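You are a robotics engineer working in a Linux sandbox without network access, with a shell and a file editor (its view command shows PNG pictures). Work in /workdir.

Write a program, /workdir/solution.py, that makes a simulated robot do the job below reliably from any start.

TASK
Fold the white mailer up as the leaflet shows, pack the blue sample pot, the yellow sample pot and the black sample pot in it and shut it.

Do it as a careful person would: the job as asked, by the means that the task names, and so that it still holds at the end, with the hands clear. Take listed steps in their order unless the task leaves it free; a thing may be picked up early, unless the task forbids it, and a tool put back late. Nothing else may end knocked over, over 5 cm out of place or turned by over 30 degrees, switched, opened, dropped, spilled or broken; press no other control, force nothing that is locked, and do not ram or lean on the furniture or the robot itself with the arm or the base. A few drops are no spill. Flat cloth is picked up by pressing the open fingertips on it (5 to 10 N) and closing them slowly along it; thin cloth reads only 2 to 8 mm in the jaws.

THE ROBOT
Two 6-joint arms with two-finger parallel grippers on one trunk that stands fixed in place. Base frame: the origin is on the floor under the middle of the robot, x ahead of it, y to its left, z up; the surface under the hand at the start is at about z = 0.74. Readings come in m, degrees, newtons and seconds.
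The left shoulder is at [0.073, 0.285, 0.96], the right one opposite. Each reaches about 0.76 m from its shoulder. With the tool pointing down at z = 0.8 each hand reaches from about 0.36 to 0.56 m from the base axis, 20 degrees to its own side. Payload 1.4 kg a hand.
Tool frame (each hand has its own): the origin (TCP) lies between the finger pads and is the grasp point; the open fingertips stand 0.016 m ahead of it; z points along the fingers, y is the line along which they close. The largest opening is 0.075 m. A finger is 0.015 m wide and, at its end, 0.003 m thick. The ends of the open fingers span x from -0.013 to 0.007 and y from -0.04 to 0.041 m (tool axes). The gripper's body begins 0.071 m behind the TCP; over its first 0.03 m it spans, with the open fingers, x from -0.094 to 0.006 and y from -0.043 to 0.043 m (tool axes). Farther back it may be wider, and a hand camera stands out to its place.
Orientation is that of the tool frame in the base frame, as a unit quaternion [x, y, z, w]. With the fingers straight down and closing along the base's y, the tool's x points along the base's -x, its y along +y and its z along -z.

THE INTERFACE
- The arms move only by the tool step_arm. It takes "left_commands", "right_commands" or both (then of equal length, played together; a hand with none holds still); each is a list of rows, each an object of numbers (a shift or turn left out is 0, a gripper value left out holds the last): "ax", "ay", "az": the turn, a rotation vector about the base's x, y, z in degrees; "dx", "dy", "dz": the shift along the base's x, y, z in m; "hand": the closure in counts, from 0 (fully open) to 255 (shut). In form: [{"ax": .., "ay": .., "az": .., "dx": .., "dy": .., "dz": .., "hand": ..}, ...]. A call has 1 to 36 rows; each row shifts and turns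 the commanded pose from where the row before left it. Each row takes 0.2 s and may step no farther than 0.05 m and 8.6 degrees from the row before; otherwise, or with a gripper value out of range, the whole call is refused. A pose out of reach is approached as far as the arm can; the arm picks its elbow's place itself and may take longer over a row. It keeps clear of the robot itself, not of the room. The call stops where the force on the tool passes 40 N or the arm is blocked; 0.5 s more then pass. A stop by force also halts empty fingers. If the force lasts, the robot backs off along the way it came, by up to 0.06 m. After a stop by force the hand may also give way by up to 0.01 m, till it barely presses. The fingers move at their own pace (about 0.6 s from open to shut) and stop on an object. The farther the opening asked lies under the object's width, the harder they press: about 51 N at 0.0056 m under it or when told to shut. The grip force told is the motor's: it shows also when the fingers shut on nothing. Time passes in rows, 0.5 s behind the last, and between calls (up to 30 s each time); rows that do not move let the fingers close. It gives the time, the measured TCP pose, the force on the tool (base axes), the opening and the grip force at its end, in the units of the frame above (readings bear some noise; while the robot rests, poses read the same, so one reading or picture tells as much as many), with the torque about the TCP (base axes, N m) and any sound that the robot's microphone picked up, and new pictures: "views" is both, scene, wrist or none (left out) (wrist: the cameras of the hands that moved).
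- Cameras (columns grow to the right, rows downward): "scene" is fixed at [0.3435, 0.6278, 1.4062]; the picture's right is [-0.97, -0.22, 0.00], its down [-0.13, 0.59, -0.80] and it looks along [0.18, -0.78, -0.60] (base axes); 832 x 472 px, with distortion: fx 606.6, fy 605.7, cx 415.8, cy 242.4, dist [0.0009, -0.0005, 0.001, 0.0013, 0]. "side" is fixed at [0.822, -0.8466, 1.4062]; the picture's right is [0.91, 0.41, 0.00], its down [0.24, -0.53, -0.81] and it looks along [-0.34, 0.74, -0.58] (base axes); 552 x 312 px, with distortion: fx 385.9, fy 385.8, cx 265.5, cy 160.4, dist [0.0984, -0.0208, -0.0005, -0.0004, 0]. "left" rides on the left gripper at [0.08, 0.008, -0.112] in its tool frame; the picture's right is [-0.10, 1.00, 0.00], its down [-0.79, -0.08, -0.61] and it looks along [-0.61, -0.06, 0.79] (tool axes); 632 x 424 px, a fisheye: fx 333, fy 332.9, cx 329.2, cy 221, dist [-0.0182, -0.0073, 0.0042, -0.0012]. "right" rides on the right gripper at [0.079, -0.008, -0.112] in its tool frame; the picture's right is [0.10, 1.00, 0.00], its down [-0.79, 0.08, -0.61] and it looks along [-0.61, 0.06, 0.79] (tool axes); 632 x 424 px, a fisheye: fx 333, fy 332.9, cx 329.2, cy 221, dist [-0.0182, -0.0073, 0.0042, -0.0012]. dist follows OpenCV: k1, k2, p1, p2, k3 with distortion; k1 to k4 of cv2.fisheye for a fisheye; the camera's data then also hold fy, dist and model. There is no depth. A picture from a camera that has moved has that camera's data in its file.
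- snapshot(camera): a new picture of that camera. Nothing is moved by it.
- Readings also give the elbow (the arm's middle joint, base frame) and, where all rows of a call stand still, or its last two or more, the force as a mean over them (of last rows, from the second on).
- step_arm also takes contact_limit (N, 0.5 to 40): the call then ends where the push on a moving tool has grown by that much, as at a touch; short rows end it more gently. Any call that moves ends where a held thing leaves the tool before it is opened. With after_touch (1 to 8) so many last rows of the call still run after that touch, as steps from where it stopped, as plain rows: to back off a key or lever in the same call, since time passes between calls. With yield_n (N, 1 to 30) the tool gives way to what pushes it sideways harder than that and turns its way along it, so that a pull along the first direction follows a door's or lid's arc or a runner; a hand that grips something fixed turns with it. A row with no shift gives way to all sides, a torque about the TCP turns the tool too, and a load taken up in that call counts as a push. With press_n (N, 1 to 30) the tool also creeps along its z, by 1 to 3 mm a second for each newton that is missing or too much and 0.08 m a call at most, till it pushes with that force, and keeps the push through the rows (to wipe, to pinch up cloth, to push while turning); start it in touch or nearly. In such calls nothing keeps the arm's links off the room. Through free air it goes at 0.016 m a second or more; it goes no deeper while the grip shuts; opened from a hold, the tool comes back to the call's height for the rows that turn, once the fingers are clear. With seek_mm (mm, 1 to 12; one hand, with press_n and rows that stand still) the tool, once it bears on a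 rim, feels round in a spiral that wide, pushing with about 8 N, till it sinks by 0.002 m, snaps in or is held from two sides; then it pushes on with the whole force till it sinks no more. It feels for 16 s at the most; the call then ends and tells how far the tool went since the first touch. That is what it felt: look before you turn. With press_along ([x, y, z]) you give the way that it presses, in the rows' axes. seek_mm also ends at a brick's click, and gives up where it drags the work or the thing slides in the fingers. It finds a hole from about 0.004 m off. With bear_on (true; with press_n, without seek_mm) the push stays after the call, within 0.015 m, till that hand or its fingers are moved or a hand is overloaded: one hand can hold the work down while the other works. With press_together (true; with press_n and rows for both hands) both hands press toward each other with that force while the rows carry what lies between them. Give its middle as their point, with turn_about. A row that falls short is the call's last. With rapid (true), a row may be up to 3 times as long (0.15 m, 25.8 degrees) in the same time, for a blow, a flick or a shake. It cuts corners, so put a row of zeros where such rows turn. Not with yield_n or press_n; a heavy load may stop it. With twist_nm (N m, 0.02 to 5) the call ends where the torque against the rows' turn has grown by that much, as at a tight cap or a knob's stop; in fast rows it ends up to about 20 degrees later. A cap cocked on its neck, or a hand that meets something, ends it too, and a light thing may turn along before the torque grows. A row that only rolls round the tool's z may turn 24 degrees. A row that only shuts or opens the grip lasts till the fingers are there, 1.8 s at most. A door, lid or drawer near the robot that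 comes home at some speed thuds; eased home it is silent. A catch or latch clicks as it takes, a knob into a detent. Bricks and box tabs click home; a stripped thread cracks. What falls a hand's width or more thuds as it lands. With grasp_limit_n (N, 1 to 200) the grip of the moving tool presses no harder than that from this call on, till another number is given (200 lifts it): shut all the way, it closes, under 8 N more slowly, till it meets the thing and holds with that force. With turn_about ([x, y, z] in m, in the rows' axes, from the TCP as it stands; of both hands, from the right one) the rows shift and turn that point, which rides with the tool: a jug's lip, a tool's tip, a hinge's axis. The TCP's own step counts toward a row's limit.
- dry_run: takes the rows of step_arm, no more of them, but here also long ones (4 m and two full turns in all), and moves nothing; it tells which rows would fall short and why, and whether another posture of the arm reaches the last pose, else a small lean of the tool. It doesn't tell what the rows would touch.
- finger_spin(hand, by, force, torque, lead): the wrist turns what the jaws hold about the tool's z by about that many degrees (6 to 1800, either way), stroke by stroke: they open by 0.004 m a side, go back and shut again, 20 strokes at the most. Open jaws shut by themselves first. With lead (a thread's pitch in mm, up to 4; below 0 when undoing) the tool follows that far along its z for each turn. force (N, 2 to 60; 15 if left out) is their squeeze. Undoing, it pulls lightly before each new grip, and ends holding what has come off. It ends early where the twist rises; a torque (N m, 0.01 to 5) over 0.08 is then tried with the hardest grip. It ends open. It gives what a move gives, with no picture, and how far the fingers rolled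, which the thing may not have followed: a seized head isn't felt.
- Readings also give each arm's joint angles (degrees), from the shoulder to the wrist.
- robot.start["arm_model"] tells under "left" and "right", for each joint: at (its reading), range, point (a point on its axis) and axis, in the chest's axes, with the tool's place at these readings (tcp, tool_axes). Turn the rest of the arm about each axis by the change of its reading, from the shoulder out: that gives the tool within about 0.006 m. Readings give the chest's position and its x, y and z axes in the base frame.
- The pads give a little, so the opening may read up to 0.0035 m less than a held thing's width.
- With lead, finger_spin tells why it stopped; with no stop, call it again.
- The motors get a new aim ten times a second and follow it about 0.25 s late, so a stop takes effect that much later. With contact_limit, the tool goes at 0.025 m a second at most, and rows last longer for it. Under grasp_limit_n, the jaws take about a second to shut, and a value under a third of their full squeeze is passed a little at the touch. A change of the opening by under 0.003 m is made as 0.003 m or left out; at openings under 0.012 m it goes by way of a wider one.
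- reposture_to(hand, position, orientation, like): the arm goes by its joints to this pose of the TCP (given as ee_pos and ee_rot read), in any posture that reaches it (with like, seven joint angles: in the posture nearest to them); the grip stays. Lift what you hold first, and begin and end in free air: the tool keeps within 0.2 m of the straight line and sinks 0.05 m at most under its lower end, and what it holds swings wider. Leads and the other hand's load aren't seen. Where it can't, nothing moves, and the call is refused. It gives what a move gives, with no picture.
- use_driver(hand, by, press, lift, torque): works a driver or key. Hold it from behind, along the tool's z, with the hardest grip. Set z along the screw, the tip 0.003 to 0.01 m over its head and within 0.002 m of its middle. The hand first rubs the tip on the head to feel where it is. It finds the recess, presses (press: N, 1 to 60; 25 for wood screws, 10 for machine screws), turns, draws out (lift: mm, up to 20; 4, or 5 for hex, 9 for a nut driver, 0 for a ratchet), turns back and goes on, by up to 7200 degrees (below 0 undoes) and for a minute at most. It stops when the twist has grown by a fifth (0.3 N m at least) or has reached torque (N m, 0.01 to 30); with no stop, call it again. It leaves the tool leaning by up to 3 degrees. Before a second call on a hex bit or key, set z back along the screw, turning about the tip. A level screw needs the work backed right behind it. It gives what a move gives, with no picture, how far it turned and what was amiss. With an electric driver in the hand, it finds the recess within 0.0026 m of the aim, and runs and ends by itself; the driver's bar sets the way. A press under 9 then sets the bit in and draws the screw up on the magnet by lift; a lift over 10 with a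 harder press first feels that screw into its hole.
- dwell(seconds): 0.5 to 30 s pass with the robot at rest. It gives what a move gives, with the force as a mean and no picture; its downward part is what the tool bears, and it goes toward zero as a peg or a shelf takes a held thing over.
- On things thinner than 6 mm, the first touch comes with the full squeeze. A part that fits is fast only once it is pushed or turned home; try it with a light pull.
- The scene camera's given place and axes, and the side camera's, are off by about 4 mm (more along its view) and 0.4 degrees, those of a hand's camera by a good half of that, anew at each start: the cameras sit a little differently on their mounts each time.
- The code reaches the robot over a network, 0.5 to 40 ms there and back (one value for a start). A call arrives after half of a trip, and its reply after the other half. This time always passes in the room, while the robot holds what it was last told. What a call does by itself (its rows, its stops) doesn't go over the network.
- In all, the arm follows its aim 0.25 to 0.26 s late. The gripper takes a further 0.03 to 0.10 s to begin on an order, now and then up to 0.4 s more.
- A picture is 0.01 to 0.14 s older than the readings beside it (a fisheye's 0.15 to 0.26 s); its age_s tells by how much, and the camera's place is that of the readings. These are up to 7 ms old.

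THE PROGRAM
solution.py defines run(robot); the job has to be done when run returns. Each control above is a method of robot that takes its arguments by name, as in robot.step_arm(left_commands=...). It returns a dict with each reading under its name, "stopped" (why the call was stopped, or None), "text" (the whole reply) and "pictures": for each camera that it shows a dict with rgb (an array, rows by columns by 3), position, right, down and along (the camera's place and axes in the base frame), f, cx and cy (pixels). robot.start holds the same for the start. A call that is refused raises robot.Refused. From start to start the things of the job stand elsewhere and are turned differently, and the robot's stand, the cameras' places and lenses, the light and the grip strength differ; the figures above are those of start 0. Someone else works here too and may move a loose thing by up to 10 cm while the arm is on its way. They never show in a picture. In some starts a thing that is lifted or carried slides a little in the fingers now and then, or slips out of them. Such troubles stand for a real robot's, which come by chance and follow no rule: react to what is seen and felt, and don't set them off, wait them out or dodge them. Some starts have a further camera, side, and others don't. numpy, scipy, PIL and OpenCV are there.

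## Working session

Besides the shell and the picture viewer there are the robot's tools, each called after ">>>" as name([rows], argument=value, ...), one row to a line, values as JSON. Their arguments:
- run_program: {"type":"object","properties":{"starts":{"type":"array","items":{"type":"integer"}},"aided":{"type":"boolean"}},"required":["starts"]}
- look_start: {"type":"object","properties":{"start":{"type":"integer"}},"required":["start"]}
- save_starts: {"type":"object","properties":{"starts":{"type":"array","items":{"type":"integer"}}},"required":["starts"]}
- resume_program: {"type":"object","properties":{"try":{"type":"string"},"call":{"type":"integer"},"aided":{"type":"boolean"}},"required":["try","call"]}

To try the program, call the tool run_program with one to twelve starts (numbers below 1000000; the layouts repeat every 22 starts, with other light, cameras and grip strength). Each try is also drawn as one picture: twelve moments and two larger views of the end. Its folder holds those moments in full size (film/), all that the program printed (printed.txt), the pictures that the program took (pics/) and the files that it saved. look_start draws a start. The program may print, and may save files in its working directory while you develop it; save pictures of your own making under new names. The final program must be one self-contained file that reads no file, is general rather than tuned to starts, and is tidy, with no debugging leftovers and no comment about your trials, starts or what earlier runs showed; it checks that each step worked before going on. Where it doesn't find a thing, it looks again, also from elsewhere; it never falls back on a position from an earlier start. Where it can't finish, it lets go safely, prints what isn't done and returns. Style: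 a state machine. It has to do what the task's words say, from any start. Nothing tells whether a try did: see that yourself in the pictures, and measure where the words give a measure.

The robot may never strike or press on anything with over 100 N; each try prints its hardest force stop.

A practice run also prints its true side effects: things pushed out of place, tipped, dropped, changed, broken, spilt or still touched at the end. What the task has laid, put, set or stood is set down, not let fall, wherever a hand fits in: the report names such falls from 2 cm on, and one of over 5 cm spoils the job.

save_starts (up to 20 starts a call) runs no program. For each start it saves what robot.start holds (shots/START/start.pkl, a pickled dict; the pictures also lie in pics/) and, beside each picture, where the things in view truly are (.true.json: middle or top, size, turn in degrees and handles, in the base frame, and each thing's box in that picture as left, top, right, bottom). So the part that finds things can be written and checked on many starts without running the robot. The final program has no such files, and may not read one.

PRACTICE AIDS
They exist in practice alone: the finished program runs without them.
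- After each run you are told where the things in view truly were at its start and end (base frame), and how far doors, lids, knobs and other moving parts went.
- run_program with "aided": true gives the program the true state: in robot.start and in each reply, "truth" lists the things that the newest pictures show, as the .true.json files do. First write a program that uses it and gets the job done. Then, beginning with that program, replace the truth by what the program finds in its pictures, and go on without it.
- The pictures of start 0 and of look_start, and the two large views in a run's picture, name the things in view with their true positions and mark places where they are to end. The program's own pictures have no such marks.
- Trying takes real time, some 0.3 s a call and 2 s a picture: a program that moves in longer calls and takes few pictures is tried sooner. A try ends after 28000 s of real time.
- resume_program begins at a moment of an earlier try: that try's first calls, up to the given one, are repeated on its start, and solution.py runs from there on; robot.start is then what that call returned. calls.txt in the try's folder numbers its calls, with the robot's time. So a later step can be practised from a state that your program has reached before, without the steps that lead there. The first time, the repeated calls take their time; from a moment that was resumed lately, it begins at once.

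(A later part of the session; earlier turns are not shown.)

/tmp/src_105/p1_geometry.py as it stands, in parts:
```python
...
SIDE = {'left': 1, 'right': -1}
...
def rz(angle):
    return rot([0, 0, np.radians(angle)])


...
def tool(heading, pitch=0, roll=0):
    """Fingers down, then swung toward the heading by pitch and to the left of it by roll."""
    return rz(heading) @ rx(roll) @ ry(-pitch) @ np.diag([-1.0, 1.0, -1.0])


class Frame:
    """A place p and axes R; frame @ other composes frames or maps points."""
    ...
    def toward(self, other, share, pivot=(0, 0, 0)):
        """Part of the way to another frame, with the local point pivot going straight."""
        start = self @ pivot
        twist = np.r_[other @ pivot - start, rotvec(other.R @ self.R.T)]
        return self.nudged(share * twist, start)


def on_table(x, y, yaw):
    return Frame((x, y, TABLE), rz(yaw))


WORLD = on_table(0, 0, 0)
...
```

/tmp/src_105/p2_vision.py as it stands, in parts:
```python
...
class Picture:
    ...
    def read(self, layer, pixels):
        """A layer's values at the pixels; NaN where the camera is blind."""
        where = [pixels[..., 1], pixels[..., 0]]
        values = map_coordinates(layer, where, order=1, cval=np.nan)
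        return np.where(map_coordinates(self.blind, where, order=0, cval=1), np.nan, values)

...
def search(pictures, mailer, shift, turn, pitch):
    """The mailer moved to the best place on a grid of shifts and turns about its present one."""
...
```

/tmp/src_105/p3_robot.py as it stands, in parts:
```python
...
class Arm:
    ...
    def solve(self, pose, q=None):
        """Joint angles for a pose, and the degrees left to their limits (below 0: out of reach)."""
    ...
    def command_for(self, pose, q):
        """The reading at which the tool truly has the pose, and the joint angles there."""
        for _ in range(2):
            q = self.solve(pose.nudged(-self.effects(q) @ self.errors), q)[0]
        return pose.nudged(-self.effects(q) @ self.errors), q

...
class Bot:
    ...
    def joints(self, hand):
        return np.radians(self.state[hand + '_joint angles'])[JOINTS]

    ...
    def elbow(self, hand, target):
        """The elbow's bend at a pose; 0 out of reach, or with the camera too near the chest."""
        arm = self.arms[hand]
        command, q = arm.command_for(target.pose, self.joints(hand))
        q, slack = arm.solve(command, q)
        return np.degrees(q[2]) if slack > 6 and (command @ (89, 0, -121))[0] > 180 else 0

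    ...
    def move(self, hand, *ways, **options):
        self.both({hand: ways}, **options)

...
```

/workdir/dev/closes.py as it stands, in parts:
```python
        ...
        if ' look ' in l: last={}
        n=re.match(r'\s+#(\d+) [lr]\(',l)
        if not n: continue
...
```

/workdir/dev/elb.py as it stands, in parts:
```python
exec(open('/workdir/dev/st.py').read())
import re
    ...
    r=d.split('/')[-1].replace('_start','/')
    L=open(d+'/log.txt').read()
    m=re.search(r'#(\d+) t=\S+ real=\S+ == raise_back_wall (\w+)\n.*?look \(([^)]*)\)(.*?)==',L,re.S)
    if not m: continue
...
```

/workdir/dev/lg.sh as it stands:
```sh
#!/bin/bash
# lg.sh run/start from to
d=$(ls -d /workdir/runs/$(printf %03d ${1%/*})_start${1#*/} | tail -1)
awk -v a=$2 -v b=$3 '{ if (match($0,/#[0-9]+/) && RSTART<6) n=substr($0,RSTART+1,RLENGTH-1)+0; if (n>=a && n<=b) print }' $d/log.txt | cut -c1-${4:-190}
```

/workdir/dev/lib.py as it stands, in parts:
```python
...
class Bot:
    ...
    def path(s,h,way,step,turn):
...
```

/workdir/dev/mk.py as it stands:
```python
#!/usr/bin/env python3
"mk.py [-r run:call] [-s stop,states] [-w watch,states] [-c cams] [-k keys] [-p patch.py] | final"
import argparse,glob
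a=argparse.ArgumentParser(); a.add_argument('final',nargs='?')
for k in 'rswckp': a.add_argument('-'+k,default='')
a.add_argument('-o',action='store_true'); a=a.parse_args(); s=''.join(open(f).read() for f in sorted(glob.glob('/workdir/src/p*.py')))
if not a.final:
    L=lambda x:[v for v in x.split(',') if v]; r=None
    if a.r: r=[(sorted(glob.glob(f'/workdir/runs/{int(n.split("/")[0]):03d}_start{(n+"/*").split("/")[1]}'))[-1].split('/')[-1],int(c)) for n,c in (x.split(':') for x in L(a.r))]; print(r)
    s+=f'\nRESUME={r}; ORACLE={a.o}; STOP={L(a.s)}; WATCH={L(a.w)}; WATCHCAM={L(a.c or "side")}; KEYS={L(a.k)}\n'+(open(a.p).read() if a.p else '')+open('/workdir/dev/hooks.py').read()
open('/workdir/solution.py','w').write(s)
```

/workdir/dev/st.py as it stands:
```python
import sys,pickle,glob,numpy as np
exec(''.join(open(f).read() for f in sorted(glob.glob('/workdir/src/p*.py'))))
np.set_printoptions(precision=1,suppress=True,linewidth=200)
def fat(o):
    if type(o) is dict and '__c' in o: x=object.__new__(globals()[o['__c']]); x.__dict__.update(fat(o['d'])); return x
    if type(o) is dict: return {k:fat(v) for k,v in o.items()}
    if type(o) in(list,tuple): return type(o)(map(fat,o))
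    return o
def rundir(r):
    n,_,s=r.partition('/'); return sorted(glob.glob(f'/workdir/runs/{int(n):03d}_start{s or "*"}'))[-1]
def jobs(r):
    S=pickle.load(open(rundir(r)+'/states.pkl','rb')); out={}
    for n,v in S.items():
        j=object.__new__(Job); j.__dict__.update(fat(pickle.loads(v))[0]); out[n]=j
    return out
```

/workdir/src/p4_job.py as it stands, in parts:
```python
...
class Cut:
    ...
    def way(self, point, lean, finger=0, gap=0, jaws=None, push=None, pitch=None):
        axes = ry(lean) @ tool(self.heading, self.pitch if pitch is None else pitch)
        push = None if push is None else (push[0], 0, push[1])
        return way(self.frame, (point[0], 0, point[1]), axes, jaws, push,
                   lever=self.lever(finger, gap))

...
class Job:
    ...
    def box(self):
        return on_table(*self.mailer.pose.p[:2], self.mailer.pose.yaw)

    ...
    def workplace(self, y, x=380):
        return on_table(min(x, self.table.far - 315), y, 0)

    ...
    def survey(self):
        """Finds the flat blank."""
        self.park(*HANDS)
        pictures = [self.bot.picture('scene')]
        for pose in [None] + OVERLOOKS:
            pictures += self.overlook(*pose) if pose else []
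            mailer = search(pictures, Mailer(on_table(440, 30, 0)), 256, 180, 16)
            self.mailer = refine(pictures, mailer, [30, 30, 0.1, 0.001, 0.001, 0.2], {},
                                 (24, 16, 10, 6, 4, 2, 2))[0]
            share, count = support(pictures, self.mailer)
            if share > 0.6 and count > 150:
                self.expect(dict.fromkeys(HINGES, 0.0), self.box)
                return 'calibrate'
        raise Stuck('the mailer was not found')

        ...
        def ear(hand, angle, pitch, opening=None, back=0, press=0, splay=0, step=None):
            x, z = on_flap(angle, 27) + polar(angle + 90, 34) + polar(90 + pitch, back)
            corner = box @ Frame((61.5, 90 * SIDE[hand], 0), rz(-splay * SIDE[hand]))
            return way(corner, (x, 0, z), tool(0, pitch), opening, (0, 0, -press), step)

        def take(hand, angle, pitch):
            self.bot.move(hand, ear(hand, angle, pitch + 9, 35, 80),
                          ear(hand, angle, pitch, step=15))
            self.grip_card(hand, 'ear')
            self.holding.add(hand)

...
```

```bash
cd /workdir; cat > dev/elb2.py <<'EOF'
exec(open('/workdir/dev/st.py').read())
import re,collections
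R=collections.defaultdict(list); A=collections.defaultdict(list)
for d in sorted(glob.glob('/workdir/runs/10[235]_start*')):
    r=d.split('/')[-1].replace('_start','/'); J=jobs(r); last={}; st=None
    for l in open(d+'/log.txt'):
        m=re.match(r'#(\d+) .*== (\w+)',l)
        if m:
            st=m[2]; j=J[int(m[1])]; box=j.box if j.mailer else WORLD; k=0; continue
        m=re.search(r' look \(([^)]*)\)',l)
        if m: box=on_table(*map(float,m[1].split())); continue
        n=re.match(r'\s+#(\d+) [lr]\(',l)
        if not n or st in('survey','calibrate'): continue
        for h,p,o,w in re.findall(r'([lr])\(([^)]*)\) o\(([^)]*)\) e\([^)]*\) F\([^)]*\) w([\d.]+)',l):
            hand={'l':'left','r':'right'}[h]; p=np.array(p.split(),float); o=[float(v) for v in o.split()]; w=float(w)
            if p[2]<140:
                a=j.bot.arms[hand]; W=way(box,p,tool(*o)); c,q=a.command_for(W.pose,j.bot.joints(hand)); el=round(np.degrees(a.solve(c,q)[0][2]))
                rec=(el,r,int(n[1]),h,w,tuple(int(v) for v in p),int(o[1]))
                A[st].append(rec)
                if h in last and last[h]>w+8 and w<11: R[st].append(rec)
            last[h]=w
print('closings')
for k,v in R.items():
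    v.sort(); print(k,len(v),'median',v[len(v)//2][0],v[:4])
print('all low')
for k,v in A.items():
    v.sort(); print(k,len(v),'n<45',sum(x[0]<45 for x in v),v[:3])
EOF
python3 dev/elb2.py
```

```text
closings
clear_pots 3 median 65 [(63, '102/56', 95, 'r', 0.0, (116, -272, 8), 33), (65, '105/96', 113, 'r', 0.0, (-142, 424, 6), 36), (90, '103/81', 113, 'r', 0.0, (-184, -228, 5), 15)]
turn_blank 208 median 99 [(62, '105/95', 159, 'r', 0.0, (89, -53, 18), 15), (63, '102/73', 123, 'r', 0.0, (89, -55, 19), 15), (64, '102/69', 138, 'l', 0.0, (-35, 126, 18), 15), (64, '102/69', 146, 'l', 0.0, (-35, 127, 17), 15)]
raise_front_wall 36 median 141 [(126, '103/86', 219, 'r', 3.0, (-90, 34, 30), 21), (127, '102/84', 170, 'l', 4.1, (-98, -35, 29), 20), (127, '103/80', 171, 'l', 3.5, (-86, -36, 25), 20), (128, '105/96', 226, 'r', 2.5, (-86, 34, 25), 20)]
face_mailer 36 median 62 [(33, '103/87', 186, 'r', 2.5, (-62, -70, 40), 0), (33, '105/87', 182, 'r', 2.5, (-61, -71, 40), 0), (38, '103/80', 184, 'l', 2.7, (-62, 70, 41), 0), (47, '103/86', 230, 'r', 2.7, (-61, -71, 41), 0)]
fold_back_ear 72 median 112 [(94, '105/97', 200, 'r', 2.2, (88, -115, 24), 23), (98, '102/75', 196, 'r', 2.1, (90, -118, 25), 24), (101, '103/80', 214, 'l', 1.9, (88, 117, 25), 24), (102, '102/56', 262, 'r', 2.0, (87, -116, 25), 24)]
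fold_front_ear 144 median 122 [(104, '103/86', 270, 'l', 2.7, (-59, 62, 42), 30), (105, '103/69', 299, 'l', 2.6, (-61, 62, 40), 30), (105, '103/80', 283, 'l', 2.7, (-60, 64, 40), 30), (105, '105/95', 284, 'r', 2.5, (-59, -63, 41), 30)]
crease_side_flap 72 median 103 [(86, '105/97', 219, 'r', 0.0, (-34, -241, 11), 10), (91, '102/75', 215, 'r', 0.0, (-35, -240, 8), 10), (91, '105/95', 293, 'l', 0.0, (-36, 242, 9), 10), (92, '102/74', 265, 'r', 0.0, (-35, -243, 12), 10)]
raise_back_wall 76 median 64 [(31, '105/97', 299, 'r', 1.8, (98, -88, 43), 2), (38, '102/75', 295, 'r', 2.1, (96, -89, 42), 1), (48, '103/80', 313, 'l', 2.2, (88, 89, 38), 1), (50, '103/86', 364, 'l', 2.3, (57, 90, 47), -3)]
roll_side 103 median 134 [(120, '103/87', 341, 'r', 8.7, (23, -86, 30), 42), (123, '103/69', 361, 'l', 8.9, (23, 90, 31), 42), (123, '105/87', 337, 'r', 8.7, (23, -87, 28), 42), (124, '103/80', 340, 'l', 8.9, (23, 91, 29), 42)]
take_lid 38 median 109 [(90, '102/75', 388, 'r', 2.4, (60, -66, 129), 71), (95, '102/56', 451, 'r', 2.3, (58, -66, 128), 71), (95, '102/84', 428, 'r', 2.2, (62, -66, 130), 72), (96, '103/81', 423, 'r', 2.3, (57, -68, 125), 71)]
fold_wings 93 median 102 [(60, '103/78', 495, 'l', 0.0, (51, 146, 138), 60), (72, '105/91', 451, 'l', 2.4, (59, 114, 126), 65), (74, '103/87', 393, 'l', 2.2, (67, 120, 130), 66), (82, '105/87', 404, 'l', 2.5, (61, 117, 127), 66)]
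check_wings 29 median 110 [(95, '102/75', 410, 'r', 4.8, (52, -62, 131), 71), (97, '102/56', 474, 'r', 5.1, (52, -68, 130), 70), (98, '103/87', 412, 'r', 5.9, (71, -59, 129), 71), (100, '102/84', 451, 'r', 5.2, (54, -65, 130), 73)]
shut_lid 6 median 88 [(83, '105/90', 532, 'l', 0.0, (-36, 1, 89), 14), (84, '102/68', 501, 'l', 0.0, (-40, 3, 83), 13), (88, '105/88', 457, 'l', 0.0, (-34, 0, 89), 15), (88, '105/92', 476, 'l', 0.0, (-40, 3, 87), 13)]
latch_side 7 median 111 [(105, '102/69', 358, 'l', 0.0, (-21, 73, 66), 16), (109, '102/69', 351, 'l', 0.0, (-26, 77, 70), 20), (110, '102/69', 353, 'l', 0.0, (-21, 72, 67), 22), (111, '102/69', 361, 'l', 0.0, (-15, 67, 67), 23)]
pack_pots 6 median 101 [(68, '102/73', 437, 'r', 0.0, (195, -319, 7), 20), (95, '103/69', 386, 'l', 0.0, (198, 399, 6), 41), (97, '102/71', 375, 'l', 0.0, (231, 366, 26), 45), (101, '103/83', 465, 'r', 0.0, (176, -426, 9), 41)]
all low
clear_pots 551 n<45 1 [(42, '103/78', 119, 'r', 74.5, (154, -283, 128), 39), (45, '102/56', 151, 'r', 74.7, (149, -281, 130), 39), (45, '103/78', 122, 'r', 41.5, (213, -284, 10), 51)]
turn_blank 1178 n<45 2 [(37, '105/97', 117, 'r', 0.0, (102, -137, -19), 9), (41, '105/97', 116, 'r', 0.0, (98, -137, -16), 9), (47, '105/97', 118, 'r', 0.0, (107, -138, 69), 15)]
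raise_front_wall 850 n<45 0 [(49, '105/98', 194, 'l', 2.8, (-19, -24, 22), 27), (52, '103/87', 175, 'r', 3.4, (-23, 34, 31), 28), (56, '102/56', 223, 'r', 2.9, (-22, 35, 33), 26)]
face_mailer 147 n<45 9 [(8, '103/87', 183, 'r', 40.0, (-65, -65, 116), 1), (8, '105/87', 179, 'r', 40.0, (-65, -66, 116), 1), (29, '103/80', 181, 'l', 39.7, (-69, 53, 112), -2)]
fold_back_ear 1375 n<45 28 [(22, '105/95', 335, 'r', 2.0, (76, -67, 12), 18), (25, '103/86', 321, 'l', 1.9, (74, 71, 7), 16), (27, '102/74', 307, 'l', 1.9, (88, 59, 18), 25)]
fold_front_ear 432 n<45 0 [(98, '105/97', 215, 'r', 24.2, (-26, -93, 106), 7), (99, '102/75', 211, 'r', 24.3, (-25, -93, 104), 7), (100, '102/56', 277, 'r', 24.1, (-29, -94, 108), 7)]
crease_side_flap 792 n<45 0 [(84, '105/97', 226, 'r', 0.0, (-33, -278, 130), 10), (86, '105/97', 219, 'r', 0.0, (-34, -241, 11), 10), (88, '102/75', 222, 'r', 0.0, (-33, -278, 129), 10)]
shift_mailer 144 n<45 0 [(118, '105/97', 293, 'r', 29.7, (-80, -172, 106), 30), (119, '102/75', 289, 'r', 29.7, (-82, -171, 105), 30), (120, '103/69', 323, 'l', 29.6, (-90, 165, 108), 30)]
raise_back_wall 264 n<45 4 [(31, '105/97', 299, 'r', 1.8, (98, -88, 43), 2), (34, '105/97', 298, 'r', 35.0, (84, -92, 32), -1), (38, '102/75', 295, 'r', 2.1, (96, -89, 42), 1)]
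roll_side 638 n<45 0 [(106, '103/87', 348, 'l', 60.2, (-22, 87, 57), 20), (106, '103/87', 349, 'l', 44.2, (-21, 83, 53), 20), (108, '103/87', 328, 'r', 44.2, (-25, -79, 47), 20)]
latch_side 495 n<45 0 [(102, '103/87', 355, 'l', 26.3, (-23, 91, 109), 20), (102, '105/91', 348, 'l', 36.7, (-42, 88, 120), 15), (103, '103/87', 334, 'r', 26.3, (-24, -86, 106), 20)]
pack_pots 770 n<45 0 [(60, '102/73', 472, 'r', 75.0, (293, -355, 11), 41), (60, '102/73', 473, 'r', 41.6, (293, -354, 10), 41), (63, '103/85', 385, 'r', 74.9, (191, -451, 8), 20)]
take_lid 114 n<45 0 [(90, '102/75', 387, 'r', 30.0, (60, -66, 130), 72), (90, '102/75', 388, 'r', 2.4, (60, -66, 129), 71), (90, '102/75', 389, 'r', 2.4, (59, -67, 129), 71)]
fold_wings 531 n<45 0 [(58, '103/78', 493, 'l', 28.6, (51, 148, 139), 60), (59, '103/87', 396, 'l', 64.1, (91, 123, 128), 72), (59, '105/91', 454, 'l', 64.4, (77, 119, 124), 71)]
check_wings 168 n<45 0 [(95, '102/75', 409, 'r', 14.4, (51, -60, 131), 71), (95, '102/75', 410, 'r', 4.8, (52, -62, 131), 71), (95, '102/75', 411, 'r', 4.8, (51, -62, 132), 71)]
tuck_in 460 n<45 7 [(22, '105/87', 432, 'r', 5.9, (125, 10, 125), 72), (27, '103/87', 420, 'r', 4.2, (101, -11, 126), 71), (32, '105/95', 496, 'r', 3.8, (111, 10, 115), 72)]
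shut_lid 150 n<45 0 [(65, '103/87', 437, 'l', 0.0, (-33, 4, 132), 15), (68, '105/87', 448, 'l', 0.0, (-37, 3, 131), 15), (69, '103/87', 430, 'l', 0.0, (-25, 6, 100), 15)]
```

```bash
cd /workdir; cat > dev/elb3.py <<'EOF'
exec(open('/workdir/dev/st.py').read())
import re
out=[]
for d in sorted(glob.glob('/workdir/runs/10[235]_start*')):
    r=d.split('/')[-1].replace('_start','/')
    m=re.search(r'#(\d+) t=\S+ real=\S+ == face_mailer',open(d+'/log.txt').read())
    if not m: continue
    j=jobs(r)[int(m[1])]; hand=j.first; m=-SIDE[hand]; box=j.box; goal=j.workplace(-75*m)@Frame(R=rz(3*m)); a=j.bot.arms[hand]
    row=[]
    for cy,p in ((70,0),(70,6),(70,9),(58,0),(58,6)):
        corner=np.array([-61.5,-cy*m,38]); q=j.bot.joints(hand); sl=[];el=[]
        for share,h in [(0,70),(0,0)]+[(s,0) for s in np.linspace(0,1,7)[1:]]+[(1,70)]:
            w=way(box.toward(goal,share,corner),corner+[0,0,h],tool(-90*m,p)); c,q=a.command_for(w.pose,q); q,s=a.solve(c,q); sl.append(s); el.append(np.degrees(q[2]))
        row.append((round(el[1]),round(el[0]),round(min(sl[1:]))))
    out.append((row,r,hand[0],box.p[:2].round(),round(box.yaw)))
out.sort(key=lambda o:o[0][0])
for o in out[:10]: print(*o)
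print(np.min([o[0] for o in out],0))
EOF
python3 dev/elb3.py; dev/lg.sh 105/87 176 188 220
```

```text
[(-8, 10, -90), (55, 44, 1), (62, 53, -1), (45, 29, 2), (62, 52, -2)] 105/87 r [ 422. -100.] 89
[(-6, 8, -90), (54, 43, 1), (62, 52, -1), (44, 27, 2), (61, 51, -2)] 103/87 r [417. -84.] 90
[(38, 14, 9), (58, 47, 5), (65, 56, 4), (48, 34, 7), (64, 55, 3)] 103/80 l [424. 100.] -91
[(48, 33, 12), (63, 54, 8), (70, 62, 6), (55, 45, 9), (69, 61, 6)] 103/86 r [425. -92.] 93
[(49, 35, 6), (64, 55, 2), (70, 62, 0), (56, 46, 3), (70, 61, 0)] 102/84 l [429. 104.] -92
[(51, 39, 13), (66, 57, 9), (72, 64, 7), (58, 48, 11), (71, 63, 7)] 105/96 r [427. -99.] 92
[(54, 42, 14), (68, 58, 11), (73, 65, 9), (61, 50, 12), (73, 64, 8)] 105/97 r [404. -99.] 83
[(56, 44, 12), (69, 60, 8), (75, 66, 6), (62, 52, 10), (74, 66, 6)] 102/75 r [ 409. -104.] 84
[(57, 46, 9), (70, 61, 5), (76, 67, 4), (63, 54, 7), (75, 67, 3)] 102/69 l [407.  89.] -87
[(57, 47, 5), (70, 62, 2), (76, 68, 0), (64, 54, 3), (76, 67, -1)] 105/93 l [428. 107.] -93
[[ -8   8 -90]
 [ 54  43  -1]
 [ 62  52  -3]
 [ 44  27   1]
 [ 61  51  -3]]
  #177 look (422 -100 89) moved(-9 -17 -2) sup 0.84 err[-0.1  0.2 -0.1] fw 86/87 lfe 0/-12 rfe 0/-12
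  MISFIT rfe 0/-12 
#177 t=265 real=329 == face_mailer right
   #178 l(461 101 161) o(-89 15 -0.1) e(2 0 1) F(-2 3 -2) w75.0
   #179 r(-65 -66 116) o(-88 1 0.8) e(-4 6 77) F(-2 6 -1) w40.0 ! right hand SHORT: row 9 (row 9: joint 4 at its end (1 is at the shoulder); short by 0.009 m and 3.0 degrees)
  #180 anchor right 
   #181 r(-61 -69 40) o(-90 -0 0.4) e(1 1 2) F(-0 1 -0) w40.0
   #182 r(-61 -71 40) o(-90 -0 0.4) e(1 -0 2) F(0 2 0) w2.5
   #183 r(-49 132 40) o(-176 -0 1.1) e(2 -6 2) F(0 -6 -0) w2.5
   #184 r(-52 141 105) o(-176 0 -0.4) e(-1 2 -2) F(-1 0 -2) w29.4
   #185 l(-72 156 190) o(-62 28 -0.1) e(-0 4 -0) F(-1 1 -0) w75.0 r(-89 -143 188) o(57 28 0.2) e(-1 0 -2) F(-0 -0 0) w75.0
  #187 look (348 -74 3) moved(8 0 0) sup 0.87 err[-2.5  0.3 -0.3] lfe -0/-12 rfe 0/-10
#187 t=284 real=351 == face_mailer right
#187 t=284 real=351 == fold_back_ear right
   #188 l(-77 155 190) o(-63 28 -0.0) e(-1 3 0) F(-2 0 -1) w75.0 r(-95 -143 189) o(57 28 0.1) e(-2 -0 -1) F(-0 1 -1) w75.0
```

```bash
cd /workdir; python3 - <<'EOF'
import sys; sys.path.insert(0,'dev'); from ed import Ed
with Ed('p4_job') as e:
    e.r('''EASY_ELBOW = 62  # a straighter arm is unsteady
''','''EASY_ELBOW, STEADY_ELBOW = 62, 54  # a straighter arm is unsteady
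''')
    e.r('''    def bearing(self, hand, place, least):''','''    def easing(self, hand, target):
        """The little more pitch that the hand needs to be steady at target(pitch)."""
        return next((more for more in (0, 3) if self.bot.elbow(hand, target(more)) > STEADY_ELBOW),
                    6)

    def bearing(self, hand, place, least):''')
    e.r('''        corner = np.array([-61.5, -70 * m, 38])

        def at(pose, height=0, opening=None, step=None):
            return way(pose, corner + [0, 0, height], tool(-90 * m), opening, step=step)
''','''        corner = np.array([-61.5, -70 * m, 38])
        pitch = self.easing(hand, lambda pitch: way(box, corner, tool(-90 * m, pitch)))

        def at(pose, height=0, opening=None, step=None):
            return way(pose, corner + [0, 0, height], tool(-90 * m, pitch), opening, step=step)
''')
    e.r("self.workplace(15 * m, 370)","self.workplace(15 * m, 358)")
    e.r('''            take(first, start, start)
            self.bot.move(first, *[ear(first, angle, angle, press=2)
''','''            more = self.easing(first, lambda more: ear(first, start, start + more))
            take(first, start, start + more)
            self.bot.move(first, *[ear(first, angle, angle + more, press=2)
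''')
EOF
python3 dev/mk.py -r 105/97:293,105/97:316 -s pack_pots
```

```text
[('105_start97', 293), ('105_start97', 316)]
```

>>> resume_program(try="105_start97", call=293, aided=true)

```text
start 97: the program ran to its end; ended at 918 s after 222 calls; force stops 1, the hardest at 40 N; side effects: none; picture: runs/111_start97/film.png
truly, at the start (base frame, m): white mailer middle [0.367, -0.077, 0.741], turned -57.0 degrees; blue sample pot middle [0.37, 0.309, 0.752], turned -81.0 degrees; white mailer inside top [0.37, -0.074, 0.743], turned -57.0 degrees; yellow sample pot middle [0.583, -0.261, 0.752], turned -25.0 degrees; black sample pot middle [0.548, -0.378, 0.752], turned 2.0 degrees; white mailer left outer wall middle [0.298, 0.028, 0.741], turned to 0.0 degrees (shut 90.0, open 0.0); white mailer left wall top middle [0.279, 0.057, 0.741], turned to 0.0 degrees (shut 90.0, open 0.0); white mailer left inner wall middle [0.26, 0.086, 0.741], turned to 0.0 degrees (shut 90.0, open 0.0); white mailer left front ear middle [0.226, -0.029, 0.741], turned to -0.0 degrees (shut 90.0, open 0.0); white mailer left back ear middle [0.379, 0.072, 0.741], turned to 0.0 degrees (shut 90.0, open 0.0); white mailer front wall middle [0.29, -0.128, 0.741], turned to 0.0 degrees (shut 90.0, open 0.0); white mailer back wall middle [0.445, -0.025, 0.741], turned to -0.0 degrees (shut 90.0, open 0.0); white mailer left lid wing middle [0.464, 0.113, 0.741], turned to 0.0 degrees (shut 90.0, open 0.0); white mailer lid middle [0.521, 0.025, 0.741], turned to -0.0 degrees (shut 90.0, open 0.0); white mailer right front ear middle [0.355, -0.225, 0.741], turned to -0.0 degrees (shut 90.0, open 0.0); white mailer right outer wall middle [0.436, -0.181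, 0.741], turned to 0.0 degrees (shut 90.0, open 0.0)
truly, at the end (base frame, m): white mailer middle [0.407, -0.002, 0.741], turned -91.0 degrees; blue sample pot middle [0.587, 0.382, 0.752], turned -77.0 degrees; white mailer inside top [0.411, -0.002, 0.743], turned -91.0 degrees; yellow sample pot middle [0.578, -0.452, 0.752], turned -45.0 degrees; black sample pot middle [0.548, -0.378, 0.752], turned 2.0 degrees; white mailer left inner wall middle [0.41, 0.165, 0.809], turned to 0.9 degrees (shut 90.0, open 0.0); white mailer left wall top middle [0.41, 0.145, 0.782], turned to 16.5 degrees (shut 90.0, open 0.0); white mailer left lid wing middle [0.473, 0.103, 0.865], turned to 0.9 degrees (shut 90.0, open 0.0); white mailer left outer wall middle [0.409, 0.117, 0.76], turned to 36.2 degrees (shut 90.0, open 0.0); white mailer left front ear middle [0.374, 0.089, 0.772], turned to 88.7 degrees (shut 90.0, open 0.0); white mailer right lid wing middle [0.47, -0.108, 0.865], turned to 1.0 degrees (shut 90.0, open 0.0); white mailer right wall top middle [0.406, -0.092, 0.805], turned to 87.4 degrees (shut 90.0, open 0.0); white mailer left back ear middle [0.443, 0.088, 0.772], turned to 88.7 degrees (shut 90.0, open 0.0); white mailer right front ear middle [0.371, -0.091, 0.772], turned to 89.5 degrees (shut 90.0, open 0.0); white mailer right outer wall middle [0.406, -0.095, 0.773], turned to 89.6 degrees (shut 90.0, open 0.0); white mailer right inner wall middle [0.406, -0.088, 0.774], turned to 91.9 degrees (shut 90.0, open 0.0)
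truly, parts that move: white mailer left outer wall turns from 90 (shut) to 0 (open) degrees: 0 at the start, 0 to 46.1 on the way, 36.2 at the end; white mailer left wall top turns from 90 (shut) to 0 (open) degrees: 0 at the start, 0 to 17 on the way, 16.5 at the end; white mailer left inner wall turns from 90 (shut) to 0 (open) degrees: 0 at the start, 0 to 1.3 on the way, 0.9 at the end; white mailer left front ear turns from 90 (shut) to 0 (open) degrees: -0 at the start, -0 to 89.9 on the way, 88.7 at the end; white mailer left back ear turns from 90 (shut) to 0 (open) degrees: 0 at the start, 0 to 90.3 on the way, 88.7 at the end; white mailer front wall turns from 90 (shut) to 0 (open) degrees: 0 at the start, 0 to 88.9 on the way, 88.9 at the end; white mailer back wall turns from 90 (shut) to 0 (open) degrees: -0 at the start, -0.1 to 89.2 on the way, 89.1 at the end; white mailer left lid wing turns from 90 (shut) to 0 (open) degrees: 0 at the start, 0 to 1.2 on the way, 0.9 at the end
  #515 anchor left  #515 t=918 real=648 end
```

>>> resume_program(try="105_start97", call=316, aided=true)

```text
start 97: the program ran to its end; ended at 661 s after 50 calls; force stops 0; side effects: none; picture: runs/112_start97/film.png
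truly, at the start (base frame, m): white mailer middle [0.367, -0.077, 0.741], turned -57.0 degrees; blue sample pot middle [0.37, 0.309, 0.752], turned -81.0 degrees; white mailer inside top [0.37, -0.074, 0.743], turned -57.0 degrees; yellow sample pot middle [0.583, -0.261, 0.752], turned -25.0 degrees; black sample pot middle [0.548, -0.378, 0.752], turned 2.0 degrees; white mailer left outer wall middle [0.298, 0.028, 0.741], turned to 0.0 degrees (shut 90.0, open 0.0); white mailer left wall top middle [0.279, 0.057, 0.741], turned to 0.0 degrees (shut 90.0, open 0.0); white mailer left inner wall middle [0.26, 0.086, 0.741], turned to 0.0 degrees (shut 90.0, open 0.0); white mailer left front ear middle [0.226, -0.029, 0.741], turned to -0.0 degrees (shut 90.0, open 0.0); white mailer left back ear middle [0.379, 0.072, 0.741], turned to 0.0 degrees (shut 90.0, open 0.0); white mailer front wall middle [0.29, -0.128, 0.741], turned to 0.0 degrees (shut 90.0, open 0.0); white mailer back wall middle [0.445, -0.025, 0.741], turned to -0.0 degrees (shut 90.0, open 0.0); white mailer left lid wing middle [0.464, 0.113, 0.741], turned to 0.0 degrees (shut 90.0, open 0.0); white mailer lid middle [0.521, 0.025, 0.741], turned to -0.0 degrees (shut 90.0, open 0.0); white mailer right front ear middle [0.355, -0.225, 0.741], turned to -0.0 degrees (shut 90.0, open 0.0); white mailer right outer wall middle [0.436, -0.181, 0.741], turned to 0.0 degrees (shut 90.0, open 0.0)
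truly, at the end (base frame, m): white mailer middle [0.388, -0.011, 0.741], turned -87.0 degrees; blue sample pot middle [0.587, 0.382, 0.752], turned -77.0 degrees; white mailer inside top [0.392, -0.011, 0.743], turned -87.0 degrees; yellow sample pot middle [0.578, -0.452, 0.752], turned -45.0 degrees; black sample pot middle [0.548, -0.378, 0.752], turned 2.0 degrees; white mailer right wall top middle [0.393, -0.101, 0.805], turned to 79.6 degrees (shut 90.0, open 0.0); white mailer right front ear middle [0.359, -0.103, 0.772], turned to 89.5 degrees (shut 90.0, open 0.0); white mailer right inner wall middle [0.393, -0.097, 0.775], turned to 99.7 degrees (shut 90.0, open 0.0); white mailer right outer wall middle [0.393, -0.104, 0.773], turned to 89.6 degrees (shut 90.0, open 0.0); white mailer right back ear middle [0.428, -0.099, 0.772], turned to 89.5 degrees (shut 90.0, open 0.0); white mailer right lid wing middle [0.458, -0.113, 0.865], turned to 1.2 degrees (shut 90.0, open 0.0); white mailer front wall middle [0.326, -0.014, 0.773], turned to 89.1 degrees (shut 90.0, open 0.0); white mailer lid middle [0.452, -0.007, 0.864], turned to -0.6 degrees (shut 90.0, open 0.0); white mailer back wall middle [0.45, -0.007, 0.773], turned to 89.1 degrees (shut 90.0, open 0.0); white mailer tuck flap middle [0.454, -0.007, 0.952], turned to 0.1 degrees (shut 90.0, open 0.0); white mailer left wall top middle [0.383, 0.079, 0.805], turned to 81.2 degrees (shut 90.0, open 0.0)
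truly, parts that move: white mailer left outer wall turns from 90 (shut) to 0 (open) degrees: 0 at the start, 0 to 90.4 on the way, 89.6 at the end; white mailer left wall top turns from 90 (shut) to 0 (open) degrees: 0 at the start, 0 to 98.3 on the way, 81.2 at the end; white mailer left inner wall turns from 90 (shut) to 0 (open) degrees: 0 at the start, 0 to 110.3 on the way, 98.1 at the end; white mailer left front ear turns from 90 (shut) to 0 (open) degrees: -0 at the start, -0 to 90 on the way, 89.5 at the end; white mailer left back ear turns from 90 (shut) to 0 (open) degrees: 0 at the start, 0 to 90.1 on the way, 89.6 at the end; white mailer front wall turns from 90 (shut) to 0 (open) degrees: 0 at the start, 0 to 89.1 on the way, 89.1 at the end; white mailer back wall turns from 90 (shut) to 0 (open) degrees: -0 at the start, -0 to 89.1 on the way, 89.1 at the end; white mailer left lid wing turns from 90 (shut) to 0 (open) degrees: 0 at the start, 0 to 1.1 on the way, 1.1 at the end
#366 t=661 real=159 == pack_pots right #366 t=661 real=159 end
```

```bash
cd /workdir; for r in 111 112; do echo "=== $r"; head -18 runs/${r}_start97/log.txt | cut -c1-130; grep -v '^   #' runs/${r}_start97/log.txt | tail -9 | cut -c1-130; done
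```

```text
=== 111
resume ('105_start97', 293) 0.0
#293 t=0 real=0 == raise_back_wall right
   #294 l(-86 152 191) o(-59 28 -0.2) e(-2 4 1) F(-1 1 -1) w75.0 r(-85 -145 186) o(61 28 -0.0) e(0 2 -4) F(0 1 -0) w75.0
  #296 look (378 -8 0) moved(8 7 0) sup 0.91 err[-0.9  1.1  0.7] bw -0/0
   #297 l(-45 369 161) o(-1 15 -0.1) e(0 1 1) F(-4 -2 -2) w75.0
   #298 r(89 -90 36) o(0 6 -0.3) e(0 -0 0) F(5 3 -1) w35.0
   #299 r(89 -89 35) o(0 6 -0.3) e(1 1 -1) F(-0 0 -0) w2.2
   #300 r(56 -89 43) o(1 49 -0.1) e(8 6 8) F(-2 -3 3) w2.2
   #301 l(57 93 47) o(1 -2 0.4) e(-1 2 2) F(-4 1 -0) w35.0
   #302 l(57 90 48) o(0 -2 -0.2) e(-1 0 3) F(-2 0 0) w2.2
   #303 r(16 -92 98) o(0 35 -1.1) e(-1 -2 -4) F(-0 -0 -2) w30.1
   #304 r(-51 -353 158) o(-0 15 -0.7) e(-1 -1 -2) F(-5 2 -2) w74.8
   #305 l(41 95 28) o(-6 42 -0.5) e(42 -29 43) F(-4 -0 16) w2.2
#305 t=548 real=36 == roll_side right
   #306 r(-86 -152 187) o(60 28 -0.1) e(-1 -4 -2) F(-2 -1 -0) w74.8
  #308 look (392 -7 -0) moved(-0 -7 -0) sup 0.80 err[-0.3  1.2  0.1] bw 89/87 lbe 93/84 low 46/46 row 42/43
   #309 r(-23 -179 60) o(1 20 39.8) e(1 -1 -2) F(-0 -1 2) w0.0
   #310 r(-25 -76 94) o(0 20 29.4) e(-0 -5 -3) F(-4 -2 0) w0.0
  #500 anchor left 
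#500 t=897 real=622 == latch_side right
#500 t=897 real=622 == roll_side right
#500 t=897 real=622 == raise_back_wall right
  #503 look (401 9 -1) moved(-2 -0 -2) sup 0.77 err[-0.1  0.3  0.7] bw 92/89 rfe 84/90 rwt 55/87 riw 64/92
STUCK roll_side it kept failing
  #511 anchor right 
  #515 anchor left 
#515 t=918 real=648 end
=== 112
resume ('105_start97', 316) 0.0
#316 t=0 real=0 == raise_back_wall right
   #317 l(-92 147 189) o(-58 27 -0.3) e(-2 2 -1) F(-1 1 -1) w74.8 r(-82 -153 187) o(61 27 0.1) e(-2 -2 -3) F(0 -1 1) w75.0
  #319 look (381 -4 2) moved(-7 5 3) sup 0.92 err[0.2 1.6 0.5] bw 25/0
   #320 l(-37 364 162) o(-2 15 -0.2) e(-2 -1 2) F(-0 -1 -0) w74.8
   #321 r(91 -89 40) o(-0 7 -0.2) e(3 1 4) F(-5 -1 -0) w35.0
   #322 r(91 -88 39) o(-0 7 0.0) e(2 1 3) F(0 1 1) w2.2
   #323 r(58 -88 47) o(1 50 0.3) e(10 7 11) F(1 1 4) w2.2
   #324 l(59 90 46) o(0 -2 0.5) e(1 -0 2) F(4 -3 0) w35.0
   #325 l(58 90 46) o(0 -3 0.5) e(1 -0 2) F(-3 -1 -0) w2.2
   #326 r(16 -92 99) o(0 35 -0.5) e(-1 -2 -3) F(-3 -2 -2) w30.1
   #327 r(-55 -355 160) o(-2 15 -0.6) e(1 -1 -0) F(-3 2 -0) w74.8
   #328 l(43 93 25) o(-7 41 0.2) e(39 -28 41) F(-2 -0 19) w2.2
#328 t=586 real=30 == roll_side right
   #329 r(-87 -149 190) o(60 28 0.0) e(-2 -1 0) F(-1 -0 -0) w74.8
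  #331 look (389 -2 -1) moved(-3 -2 -1) sup 0.78 err[ 0.2 -0.6  0.1] bw 88/87 low 37/37 row 41/43
   #332 r(-23 -177 64) o(1 20 40.1) e(1 -0 2) F(1 -3 2) w0.0
   #333 r(-25 -76 97) o(-0 20 29.6) e(-0 -5 -1) F(-3 -3 -1) w0.0
#328 t=586 real=30 == roll_side right
  #331 look (389 -2 -1) moved(-3 -2 -1) sup 0.78 err[ 0.2 -0.6  0.1] bw 88/87 low 37/37 row 41/43
#338 t=607 real=66 == latch_side right
#344 t=620 real=87 == roll_side left
  #347 look (383 0 3) moved(-6 2 3) sup 0.83 err[-1.5 -0.7  0.1] riw 94/99
  #353 look (383 -0 3) moved(-0 -0 0) sup 0.80 err[-1.2  0.6  0.3] bw 89/87 low 38/36 row 91/90 riw 93/100
#360 t=648 real=134 == latch_side left
#366 t=661 real=159 == pack_pots right
#366 t=661 real=159 end
```

```bash
cd /workdir; dev/lg.sh 111/97 311 372 190
```

```text
   #311 r(-23 -86 47) o(0 20 0.0) e(11 14 7) F(-3 -2 4) w60.1
   #312 r(-21 -84 40) o(0 20 0.0) e(9 11 5) F(-2 0 3) w44.2
   #313 r(-21 -77 8) o(0 20 1.1) e(10 8 7) F(-1 -0 3) w37.4
   #314 r(-21 -83 11) o(-0 20 0.6) e(3 4 -7) F(5 4 -3) w16.9
#314 t=566 real=69 == latch_side right
   #315 r(-23 -82 12) o(-0 20 0.6) e(1 4 -6) F(1 -1 -2) w12.8 g9
   #316 r(-23 -83 3) o(-0 19 -0.4) e(33 19 30) F(1 0 0) w9.2 g10 ! heard: click, click stopped in row 11 (right hand): the force on the tool passed its limit
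latch_side: stopped in row 11 (right hand): the force on the tool passed its limit at 40 N (the readings are from after the stop); the commanded pose is now the measured one
   #317 r(-45 -87 56) o(-0 19 -0.8) e(-3 -2 -3) F(-3 -3 -1) w35.2 g0
   #318 r(-49 -89 118) o(-0 18 -1.4) e(-4 -2 -6) F(-2 -3 -2) w35.2 g0
   #319 r(-61 -358 159) o(0 15 -1.0) e(-2 -3 -1) F(4 0 2) w75.0 g0
  #320 anchor right 
   #321 l(-13 100 69) o(-6 42 -0.3) e(-3 1 -4) F(4 -2 -2) w28.2 g0
   #322 l(-16 104 123) o(-6 41 -0.1) e(-4 3 -6) F(0 -0 -2) w28.2 g0
   #323 l(-68 367 157) o(1 14 0.2) e(-3 0 -3) F(-2 -1 -1) w74.6 g0
  #324 anchor left 
#324 t=580 real=91 == latch_side right
#324 t=580 real=91 == roll_side right
#324 t=580 real=91 == raise_back_wall right
   #325 l(-85 150 190) o(-59 28 0.1) e(1 3 0) F(4 -2 1) w74.6 r(-87 -152 189) o(60 28 0.1) e(-3 -3 -1) F(-1 -0 -0) w75.0
  #327 look (395 -3 -1) moved(3 4 -1) sup 0.65 err[-1.4  1.6  0.5] bw 90/87 rfe 84/90 row 36/90 rwt 52/80 riw 65/99
  MISFIT row 36/90 
   #328 l(27 90 29) o(0 44 -0.1) e(-0 -0 1) F(-2 2 1) w34.5
   #329 l(27 90 30) o(0 44 -0.3) e(0 -0 1) F(-1 0 2) w2.2
   #330 r(-58 -355 160) o(2 15 0.3) e(-2 2 -0) F(-2 2 -0) w75.0
   #331 l(26 91 27) o(-3 44 0.5) e(48 -27 41) F(-4 -0 13) w2.2
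#331 t=592 real=107 == roll_side right
   #332 r(-89 -148 190) o(60 28 0.1) e(-4 -1 -0) F(-3 -1 -1) w75.0
  #334 look (396 -2 -0) moved(4 -2 -0) sup 0.72 err[ 0.7 -1.  -0. ] bw 91/89 low 46/45 rfe 84/90 row 90/90 rwt 55/80 riw 67/99
   #335 r(-23 -121 55) o(0 20 0.3) e(1 -1 3) F(-0 0 2) w75.0
   #336 r(-25 -76 61) o(-1 19 24.6) e(-1 -1 -4) F(2 1 -0) w44.0
   #337 r(-29 -97 34) o(-0 19 -2.2) e(1 -1 1) F(-1 -2 1) w44.0
   #338 r(-30 -87 2) o(-0 19 -1.0) e(2 -0 2) F(-1 0 1) w40.0
   #339 r(-24 -86 15) o(0 20 -0.1) e(0 1 -3) F(1 2 -2) w16.1
#339 t=607 real=137 == latch_side right
   #340 r(-24 -87 15) o(-1 20 -0.3) e(-0 0 -3) F(1 2 0) w9.0 g22
   #341 r(-25 -90 11) o(-1 14 -1.1) e(32 19 39) F(-6 -2 23) w9.0 g22
   #342 r(-23 -88 11) o(-1 19 0.9) e(1 -0 -4) F(3 3 -0) w9.0 g23
   #343 r(-24 -87 25) o(-1 20 0.5) e(-0 0 -3) F(1 1 -2) w14.1 g0
   #344 r(-24 -88 25) o(-1 19 0.5) e(-0 0 -2) F(2 -0 0) w9.2 g16
   #345 r(-25 -90 15) o(-1 14 -1.0) e(32 19 33) F(-3 1 17) w9.2 g17
   #346 r(-23 -88 15) o(-1 20 0.6) e(1 1 -4) F(7 3 0) w9.2 g16
   #347 r(-25 -89 25) o(-0 19 0.3) e(-1 -1 -3) F(2 1 -2) w14.3 g0
   #348 r(-23 -88 25) o(-1 20 0.2) e(0 -0 -3) F(1 0 -0) w9.0 g23
   #349 r(-26 -89 21) o(-1 14 -1.5) e(31 19 39) F(-5 -4 23) w9.0 g24
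   #350 r(-23 -89 21) o(-1 19 0.8) e(1 0 -4) F(6 4 -0) w9.0 g23
   #351 r(-24 -89 25) o(-1 20 0.9) e(-0 -0 -3) F(-0 -0 -1) w14.1 g0
   #352 r(-23 -89 26) o(-1 20 0.4) e(1 -0 -2) F(-0 -2 0) w9.2 g16
   #353 r(-24 -91 14) o(-1 14 -1.0) e(33 19 31) F(-2 -1 18) w9.2 g16
   #354 r(-22 -89 13) o(-1 20 0.7) e(2 1 -4) F(-2 -2 1) w9.2 g16
   #355 r(-25 -90 23) o(-1 20 0.5) e(-1 -1 -5) F(-0 -0 -1) w14.3 g0
   #356 r(-23 -89 24) o(-1 20 0.6) e(0 0 -4) F(0 0 0) w9.5 g6
   #357 r(-27 -92 1) o(-1 13 -0.6) e(29 18 20) F(-4 -1 13) w9.5 g6
   #358 r(-25 -88 2) o(-1 20 0.7) e(-1 1 -3) F(6 3 -2) w9.5 g7
   #359 r(-25 -92 23) o(-1 20 0.3) e(-1 -2 -5) F(-0 1 -4) w14.3 g0
   #360 r(-27 -89 106) o(-0 20 0.2) e(-3 -1 -4) F(1 0 -3) w26.4 g0
latch_side: the tabs did not click home
   #361 r(-48 -92 158) o(-0 19 0.4) e(-0 -2 -4) F(4 3 -1) w52.4 g0
   #362 r(-48 -92 156) o(-0 19 0.3) e(-1 0 -2) F(-1 -0 0) w52.4 g0
   #363 r(-63 -360 159) o(-0 16 -0.2) e(1 -1 -1) F(3 -0 0) w75.0 g0
  #364 anchor right 
   #365 l(-11 95 69) o(-5 43 0.1) e(3 -0 -0) F(3 -2 -2) w28.2 g0
   #366 l(-12 97 127) o(-5 43 0.0) e(-1 2 -2) F(1 -1 -4) w28.2 g0
   #367 l(-69 362 162) o(1 15 0.3) e(-1 0 2) F(0 -1 1) w74.8 g0
  #368 anchor left 
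#368 t=658 real=230 == latch_side right
#368 t=658 real=230 == roll_side right
#368 t=658 real=230 == raise_back_wall right
   #369 l(-88 149 190) o(-59 28 -0.2) e(-2 2 1) F(-2 0 -1) w74.8 r(-88 -148 188) o(60 28 0.1) e(-4 -1 -2) F(4 -1 2) w75.0
  #371 look (397 3 0) moved(1 5 1) sup 0.77 err[-0.1 -0.   0.2] bw 92/89 rfe 84/90 rwt 56/86 riw 64/93
   #372 l(25 90 29) o(0 45 0.1) e(-2 1 2) F(-4 3 2) w34.8
```

```bash
cd /workdir; dev/lg.sh 105/91 343 347 170; dev/lg.sh 105/91 364 374 150; dev/lg.sh 105/96 381 385 170;  python3 - <<'EOF'
import re,glob,collections
C=collections.Counter(); Z=[]
for d in sorted(glob.glob('/workdir/runs/10[0235]_start*')):
    L=open(d+'/log.txt').read()
    for m in re.finditer(r'== latch_side \w+\n(.*?)(?=\n#\d+ t=)',L,re.S):
        rows=m[1].split('\n')
        if len(rows)<3: continue
        cl=[(i,r.count('click')) for i,r in enumerate(rows) if 'heard' in r and 'click' in r]
        z=[int(re.search(r'[lr]\(\S+ \S+ (\S+)\)',r)[1]) for r in rows[:2]]
        stop=any('stopped' in r for r in rows)
        C[tuple(cl),stop]+=1; Z.append((z[0],z[1],stop,cl[:1]))
for k,v in C.most_common(): print(v,k)
print(sorted(Z))
EOF
grep -h -B1 'heard' runs/10[0235]_start*/log.txt | grep heard | sed 's/.*heard/heard/' | cut -c1-40 | sort | uniq -c
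```

```text
   #343 l(-22 76 9) o(0 20 -1.6) e(10 -9 9) F(1 -1 3) w37.4
   #344 l(-21 82 14) o(1 20 -1.4) e(2 -5 -5) F(2 -1 -1) w16.4
#344 t=608 real=874 == latch_side left
   #345 l(-22 83 14) o(1 20 -1.2) e(2 -4 -4) F(-0 -0 -2) w13.6 g7
   #346 l(-19 84 6) o(1 17 0.6) e(38 -20 38) F(-4 4 2) w10.9 g6 ! stopped in row 13 (left hand): the force on the tool passed its limit 
latch_side: stopped in row 13 (left hand): the force on the tool passed its limit at 40 N (the readings are from after the stop); the commanded pose is now the measured o
   #347 l(-39 85 61) o(1 16 0.4) e(-3 2 -3) F(1 1 -1) w36.7 g0
  #366 look (410 10 -4) moved(18 10 -4) sup 0.62 err[1.2 0.6 0. ] bw 92/89 low 91/90 lwt 56/77 liw 67/101 rfe 82/88 rbe 88/82 row 28/29
   #367 l(-25 118 55) o(-0 20 -0.2) e(-0 -1 4) F(1 -1 3) w74.5
   #368 l(-27 75 62) o(1 19 -24.4) e(-2 0 -3) F(3 -2 -1) w43.7
   #369 l(-31 94 35) o(0 19 2.0) e(-0 -1 2) F(-5 3 0) w43.7
   #370 l(-31 86 4) o(0 18 1.0) e(2 0 5) F(-4 2 3) w39.5
   #371 l(-26 86 15) o(0 20 0.3) e(-2 -1 -3) F(2 -1 -1) w16.1
#371 t=653 real=944 == latch_side left
   #372 l(-26 88 15) o(0 20 0.3) e(-2 1 -3) F(1 0 0) w9.1 g26 ! heard: click, click
   #373 l(-30 89 9) o(1 13 1.4) e(32 -18 42) F(-4 3 20) w8.8 g26
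   #374 l(-27 87 11) o(1 19 -0.5) e(-2 -1 -1) F(2 -1 1) w8.8 g26
   #381 r(-22 -83 13) o(-1 20 0.5) e(2 4 -5) F(-1 1 1) w16.9 ! stopped in row 5 (right hand): the held thing left the tool; the comma
   #382 r(-24 -86 17) o(-0 20 0.4) e(0 2 -1) F(2 2 -1) w15.8 l(28 93 24) o(-6 42 -0.9) e(44 -31 39) F(-2 0 13) w2.2
#382 t=663 real=935 == latch_side right
   #383 r(-24 -86 17) o(-0 20 0.2) e(-0 1 -1) F(1 1 0) w13.0 g7
   #384 r(-23 -87 6) o(-0 19 -0.2) e(33 20 35) F(0 0 -0) w9.4 g8 ! stopped in row 12 (right hand): the force on the tool passed its limit
latch_side: stopped in row 12 (right hand): the force on the tool passed its limit at 40 N (the readings are from after the stop); the commanded pose is now the measured 
   #385 r(-46 -91 59) o(-0 18 -0.6) e(-4 -3 -3) F(3 1 -3) w35.3 g0
57 (((1, 2),), False)
23 (((5, 2),), False)
4 ((), True)
3 (((9, 2),), False)
2 (((0, 2),), False)
2 (((4, 2),), False)
1 (((10, 2),), True)
1 ((), False)
1 (((13, 2),), False)
1 (((2, 2),), False)
[(8, -1, False, [(1, 2)]), (9, -2, False, [(1, 2)]), (10, -1, False, [(5, 2)]), (10, 0, True, [(10, 2)]), (10, 5, False, [(5, 2)]), (11, -2, False, [(5, 2)]), (11, 0, False, [(5, 2)]), (12, 0, False, [(1, 2)]), (12, 0, False, [(1, 2)]), (12, 1, False, [(1, 2)]), (12, 1, False, [(1, 2)]), (12, 3, False, [(5, 2)]), (13, 0, False, [(1, 2)]), (13, 1, False, [(1, 2)]), (13, 1, False, [(1, 2)]), (13, 1, False, [(5, 2)]), (13, 5, False, [(1, 2)]), (13, 5, False, [(5, 2)]), (13, 7, False, [(5, 2)]), (13, 8, False, [(5, 2)]), (14, -3, False, [(5, 2)]), (14, -1, False, [(1, 2)]), (14, -1, False, [(9, 2)]), (14, 0, False, [(1, 2)]), (14, 0, False, [(1, 2)]), (14, 0, False, [(1, 2)]), (14, 0, False, [(4, 2)]), (14, 0, False, [(5, 2)]), (14, 0, False, [(5, 2)]), (14, 1, False, [(1, 2)]), (14, 1, False, [(1, 2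)]), (14, 1, False, [(9, 2)]), (14, 2, False, [(1, 2)]), (14, 3, False, [(1, 2)]), (14, 3, True, []), (14, 4, False, [(5, 2)]), (14, 6, True, []), (14, 8, False, [(1, 2)]), (15, -2, False, [(5, 2)]), (15, -1, False, [(1, 2)]), (15, -1, False, [(1, 2)]), (15, 0, False, [(1, 2)]), (15, 0, False, [(1, 2)]), (15, 0, False, [(5, 2)]), (15, 0, False, [(9, 2)]), (15, 1, False, [(1, 2)]), (15, 1, False, [(5, 2)]), (15, 2, False, [(1, 2)]), (15, 2, False, [(1, 2)]), (15, 2, False, [(1, 2)]), (15, 2, False, [(1, 2)]), (15, 2, False, [(13, 2)]), (15, 3, False, [(1, 2)]), (15, 3, False, [(1, 2)]), (15, 3, True, []), (15, 5, False, [(1, 2)]), (15, 8, False, [(1, 2)]), (15, 9, False, [(0, 2)]), (15, 9, False, [(1, 2)]), (15, 13, False, [(5, 2)]), (16, -2, False, [(1, 2)]), (16, 0, False, [(1, 2)]), (16, 0, False, [(1, 2)]), (16, 0, False, [(5, 2)]), (16, 1, False, [(1, 2)]), (16, 1, False, [(1, 2)]), (16, 1, False, [(1, 2)]), (16, 1, False, [(1, 2)]), (16, 1, False, [(1, 2)]), (16, 1, False, [(1, 2)]), (16, 2, False, [(1, 2)]), (16, 2, False, [(1, 2)]), (16, 2, False, [(1, 2)]), (16, 5, False, [(1, 2)]), (16, 8, False, [(0, 2)]), (16, 8, False, [(1, 2)]), (16, 9, False, [(1, 2)]), (16, 10, False, [(1, 2)]), (16, 10, False, [(1, 2)]), (16, 10, False, [(2, 2)]), (16, 12, False, [(5, 2)]), (17, -1, False, [(1, 2)]), (17, -1, False, [(1, 2)]), (17, 0, False, [(1, 2)]), (17, 0, False, [(1, 2)]), (17, 6, True, []), (17, 9, False, [(5, 2)]), (17, 10, False, [(1, 2)]), (17, 10, False, [(1, 2)]), (17, 10, False, [(5, 2)]), (17, 11, False, [(4, 2)]), (17, 11, False, [(5, 2)]), (17, 14, False, [(5, 2)]), (18, 0, False, [(1, 2)]), (56, 56, False, [])]
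     90 heard: click, click
```

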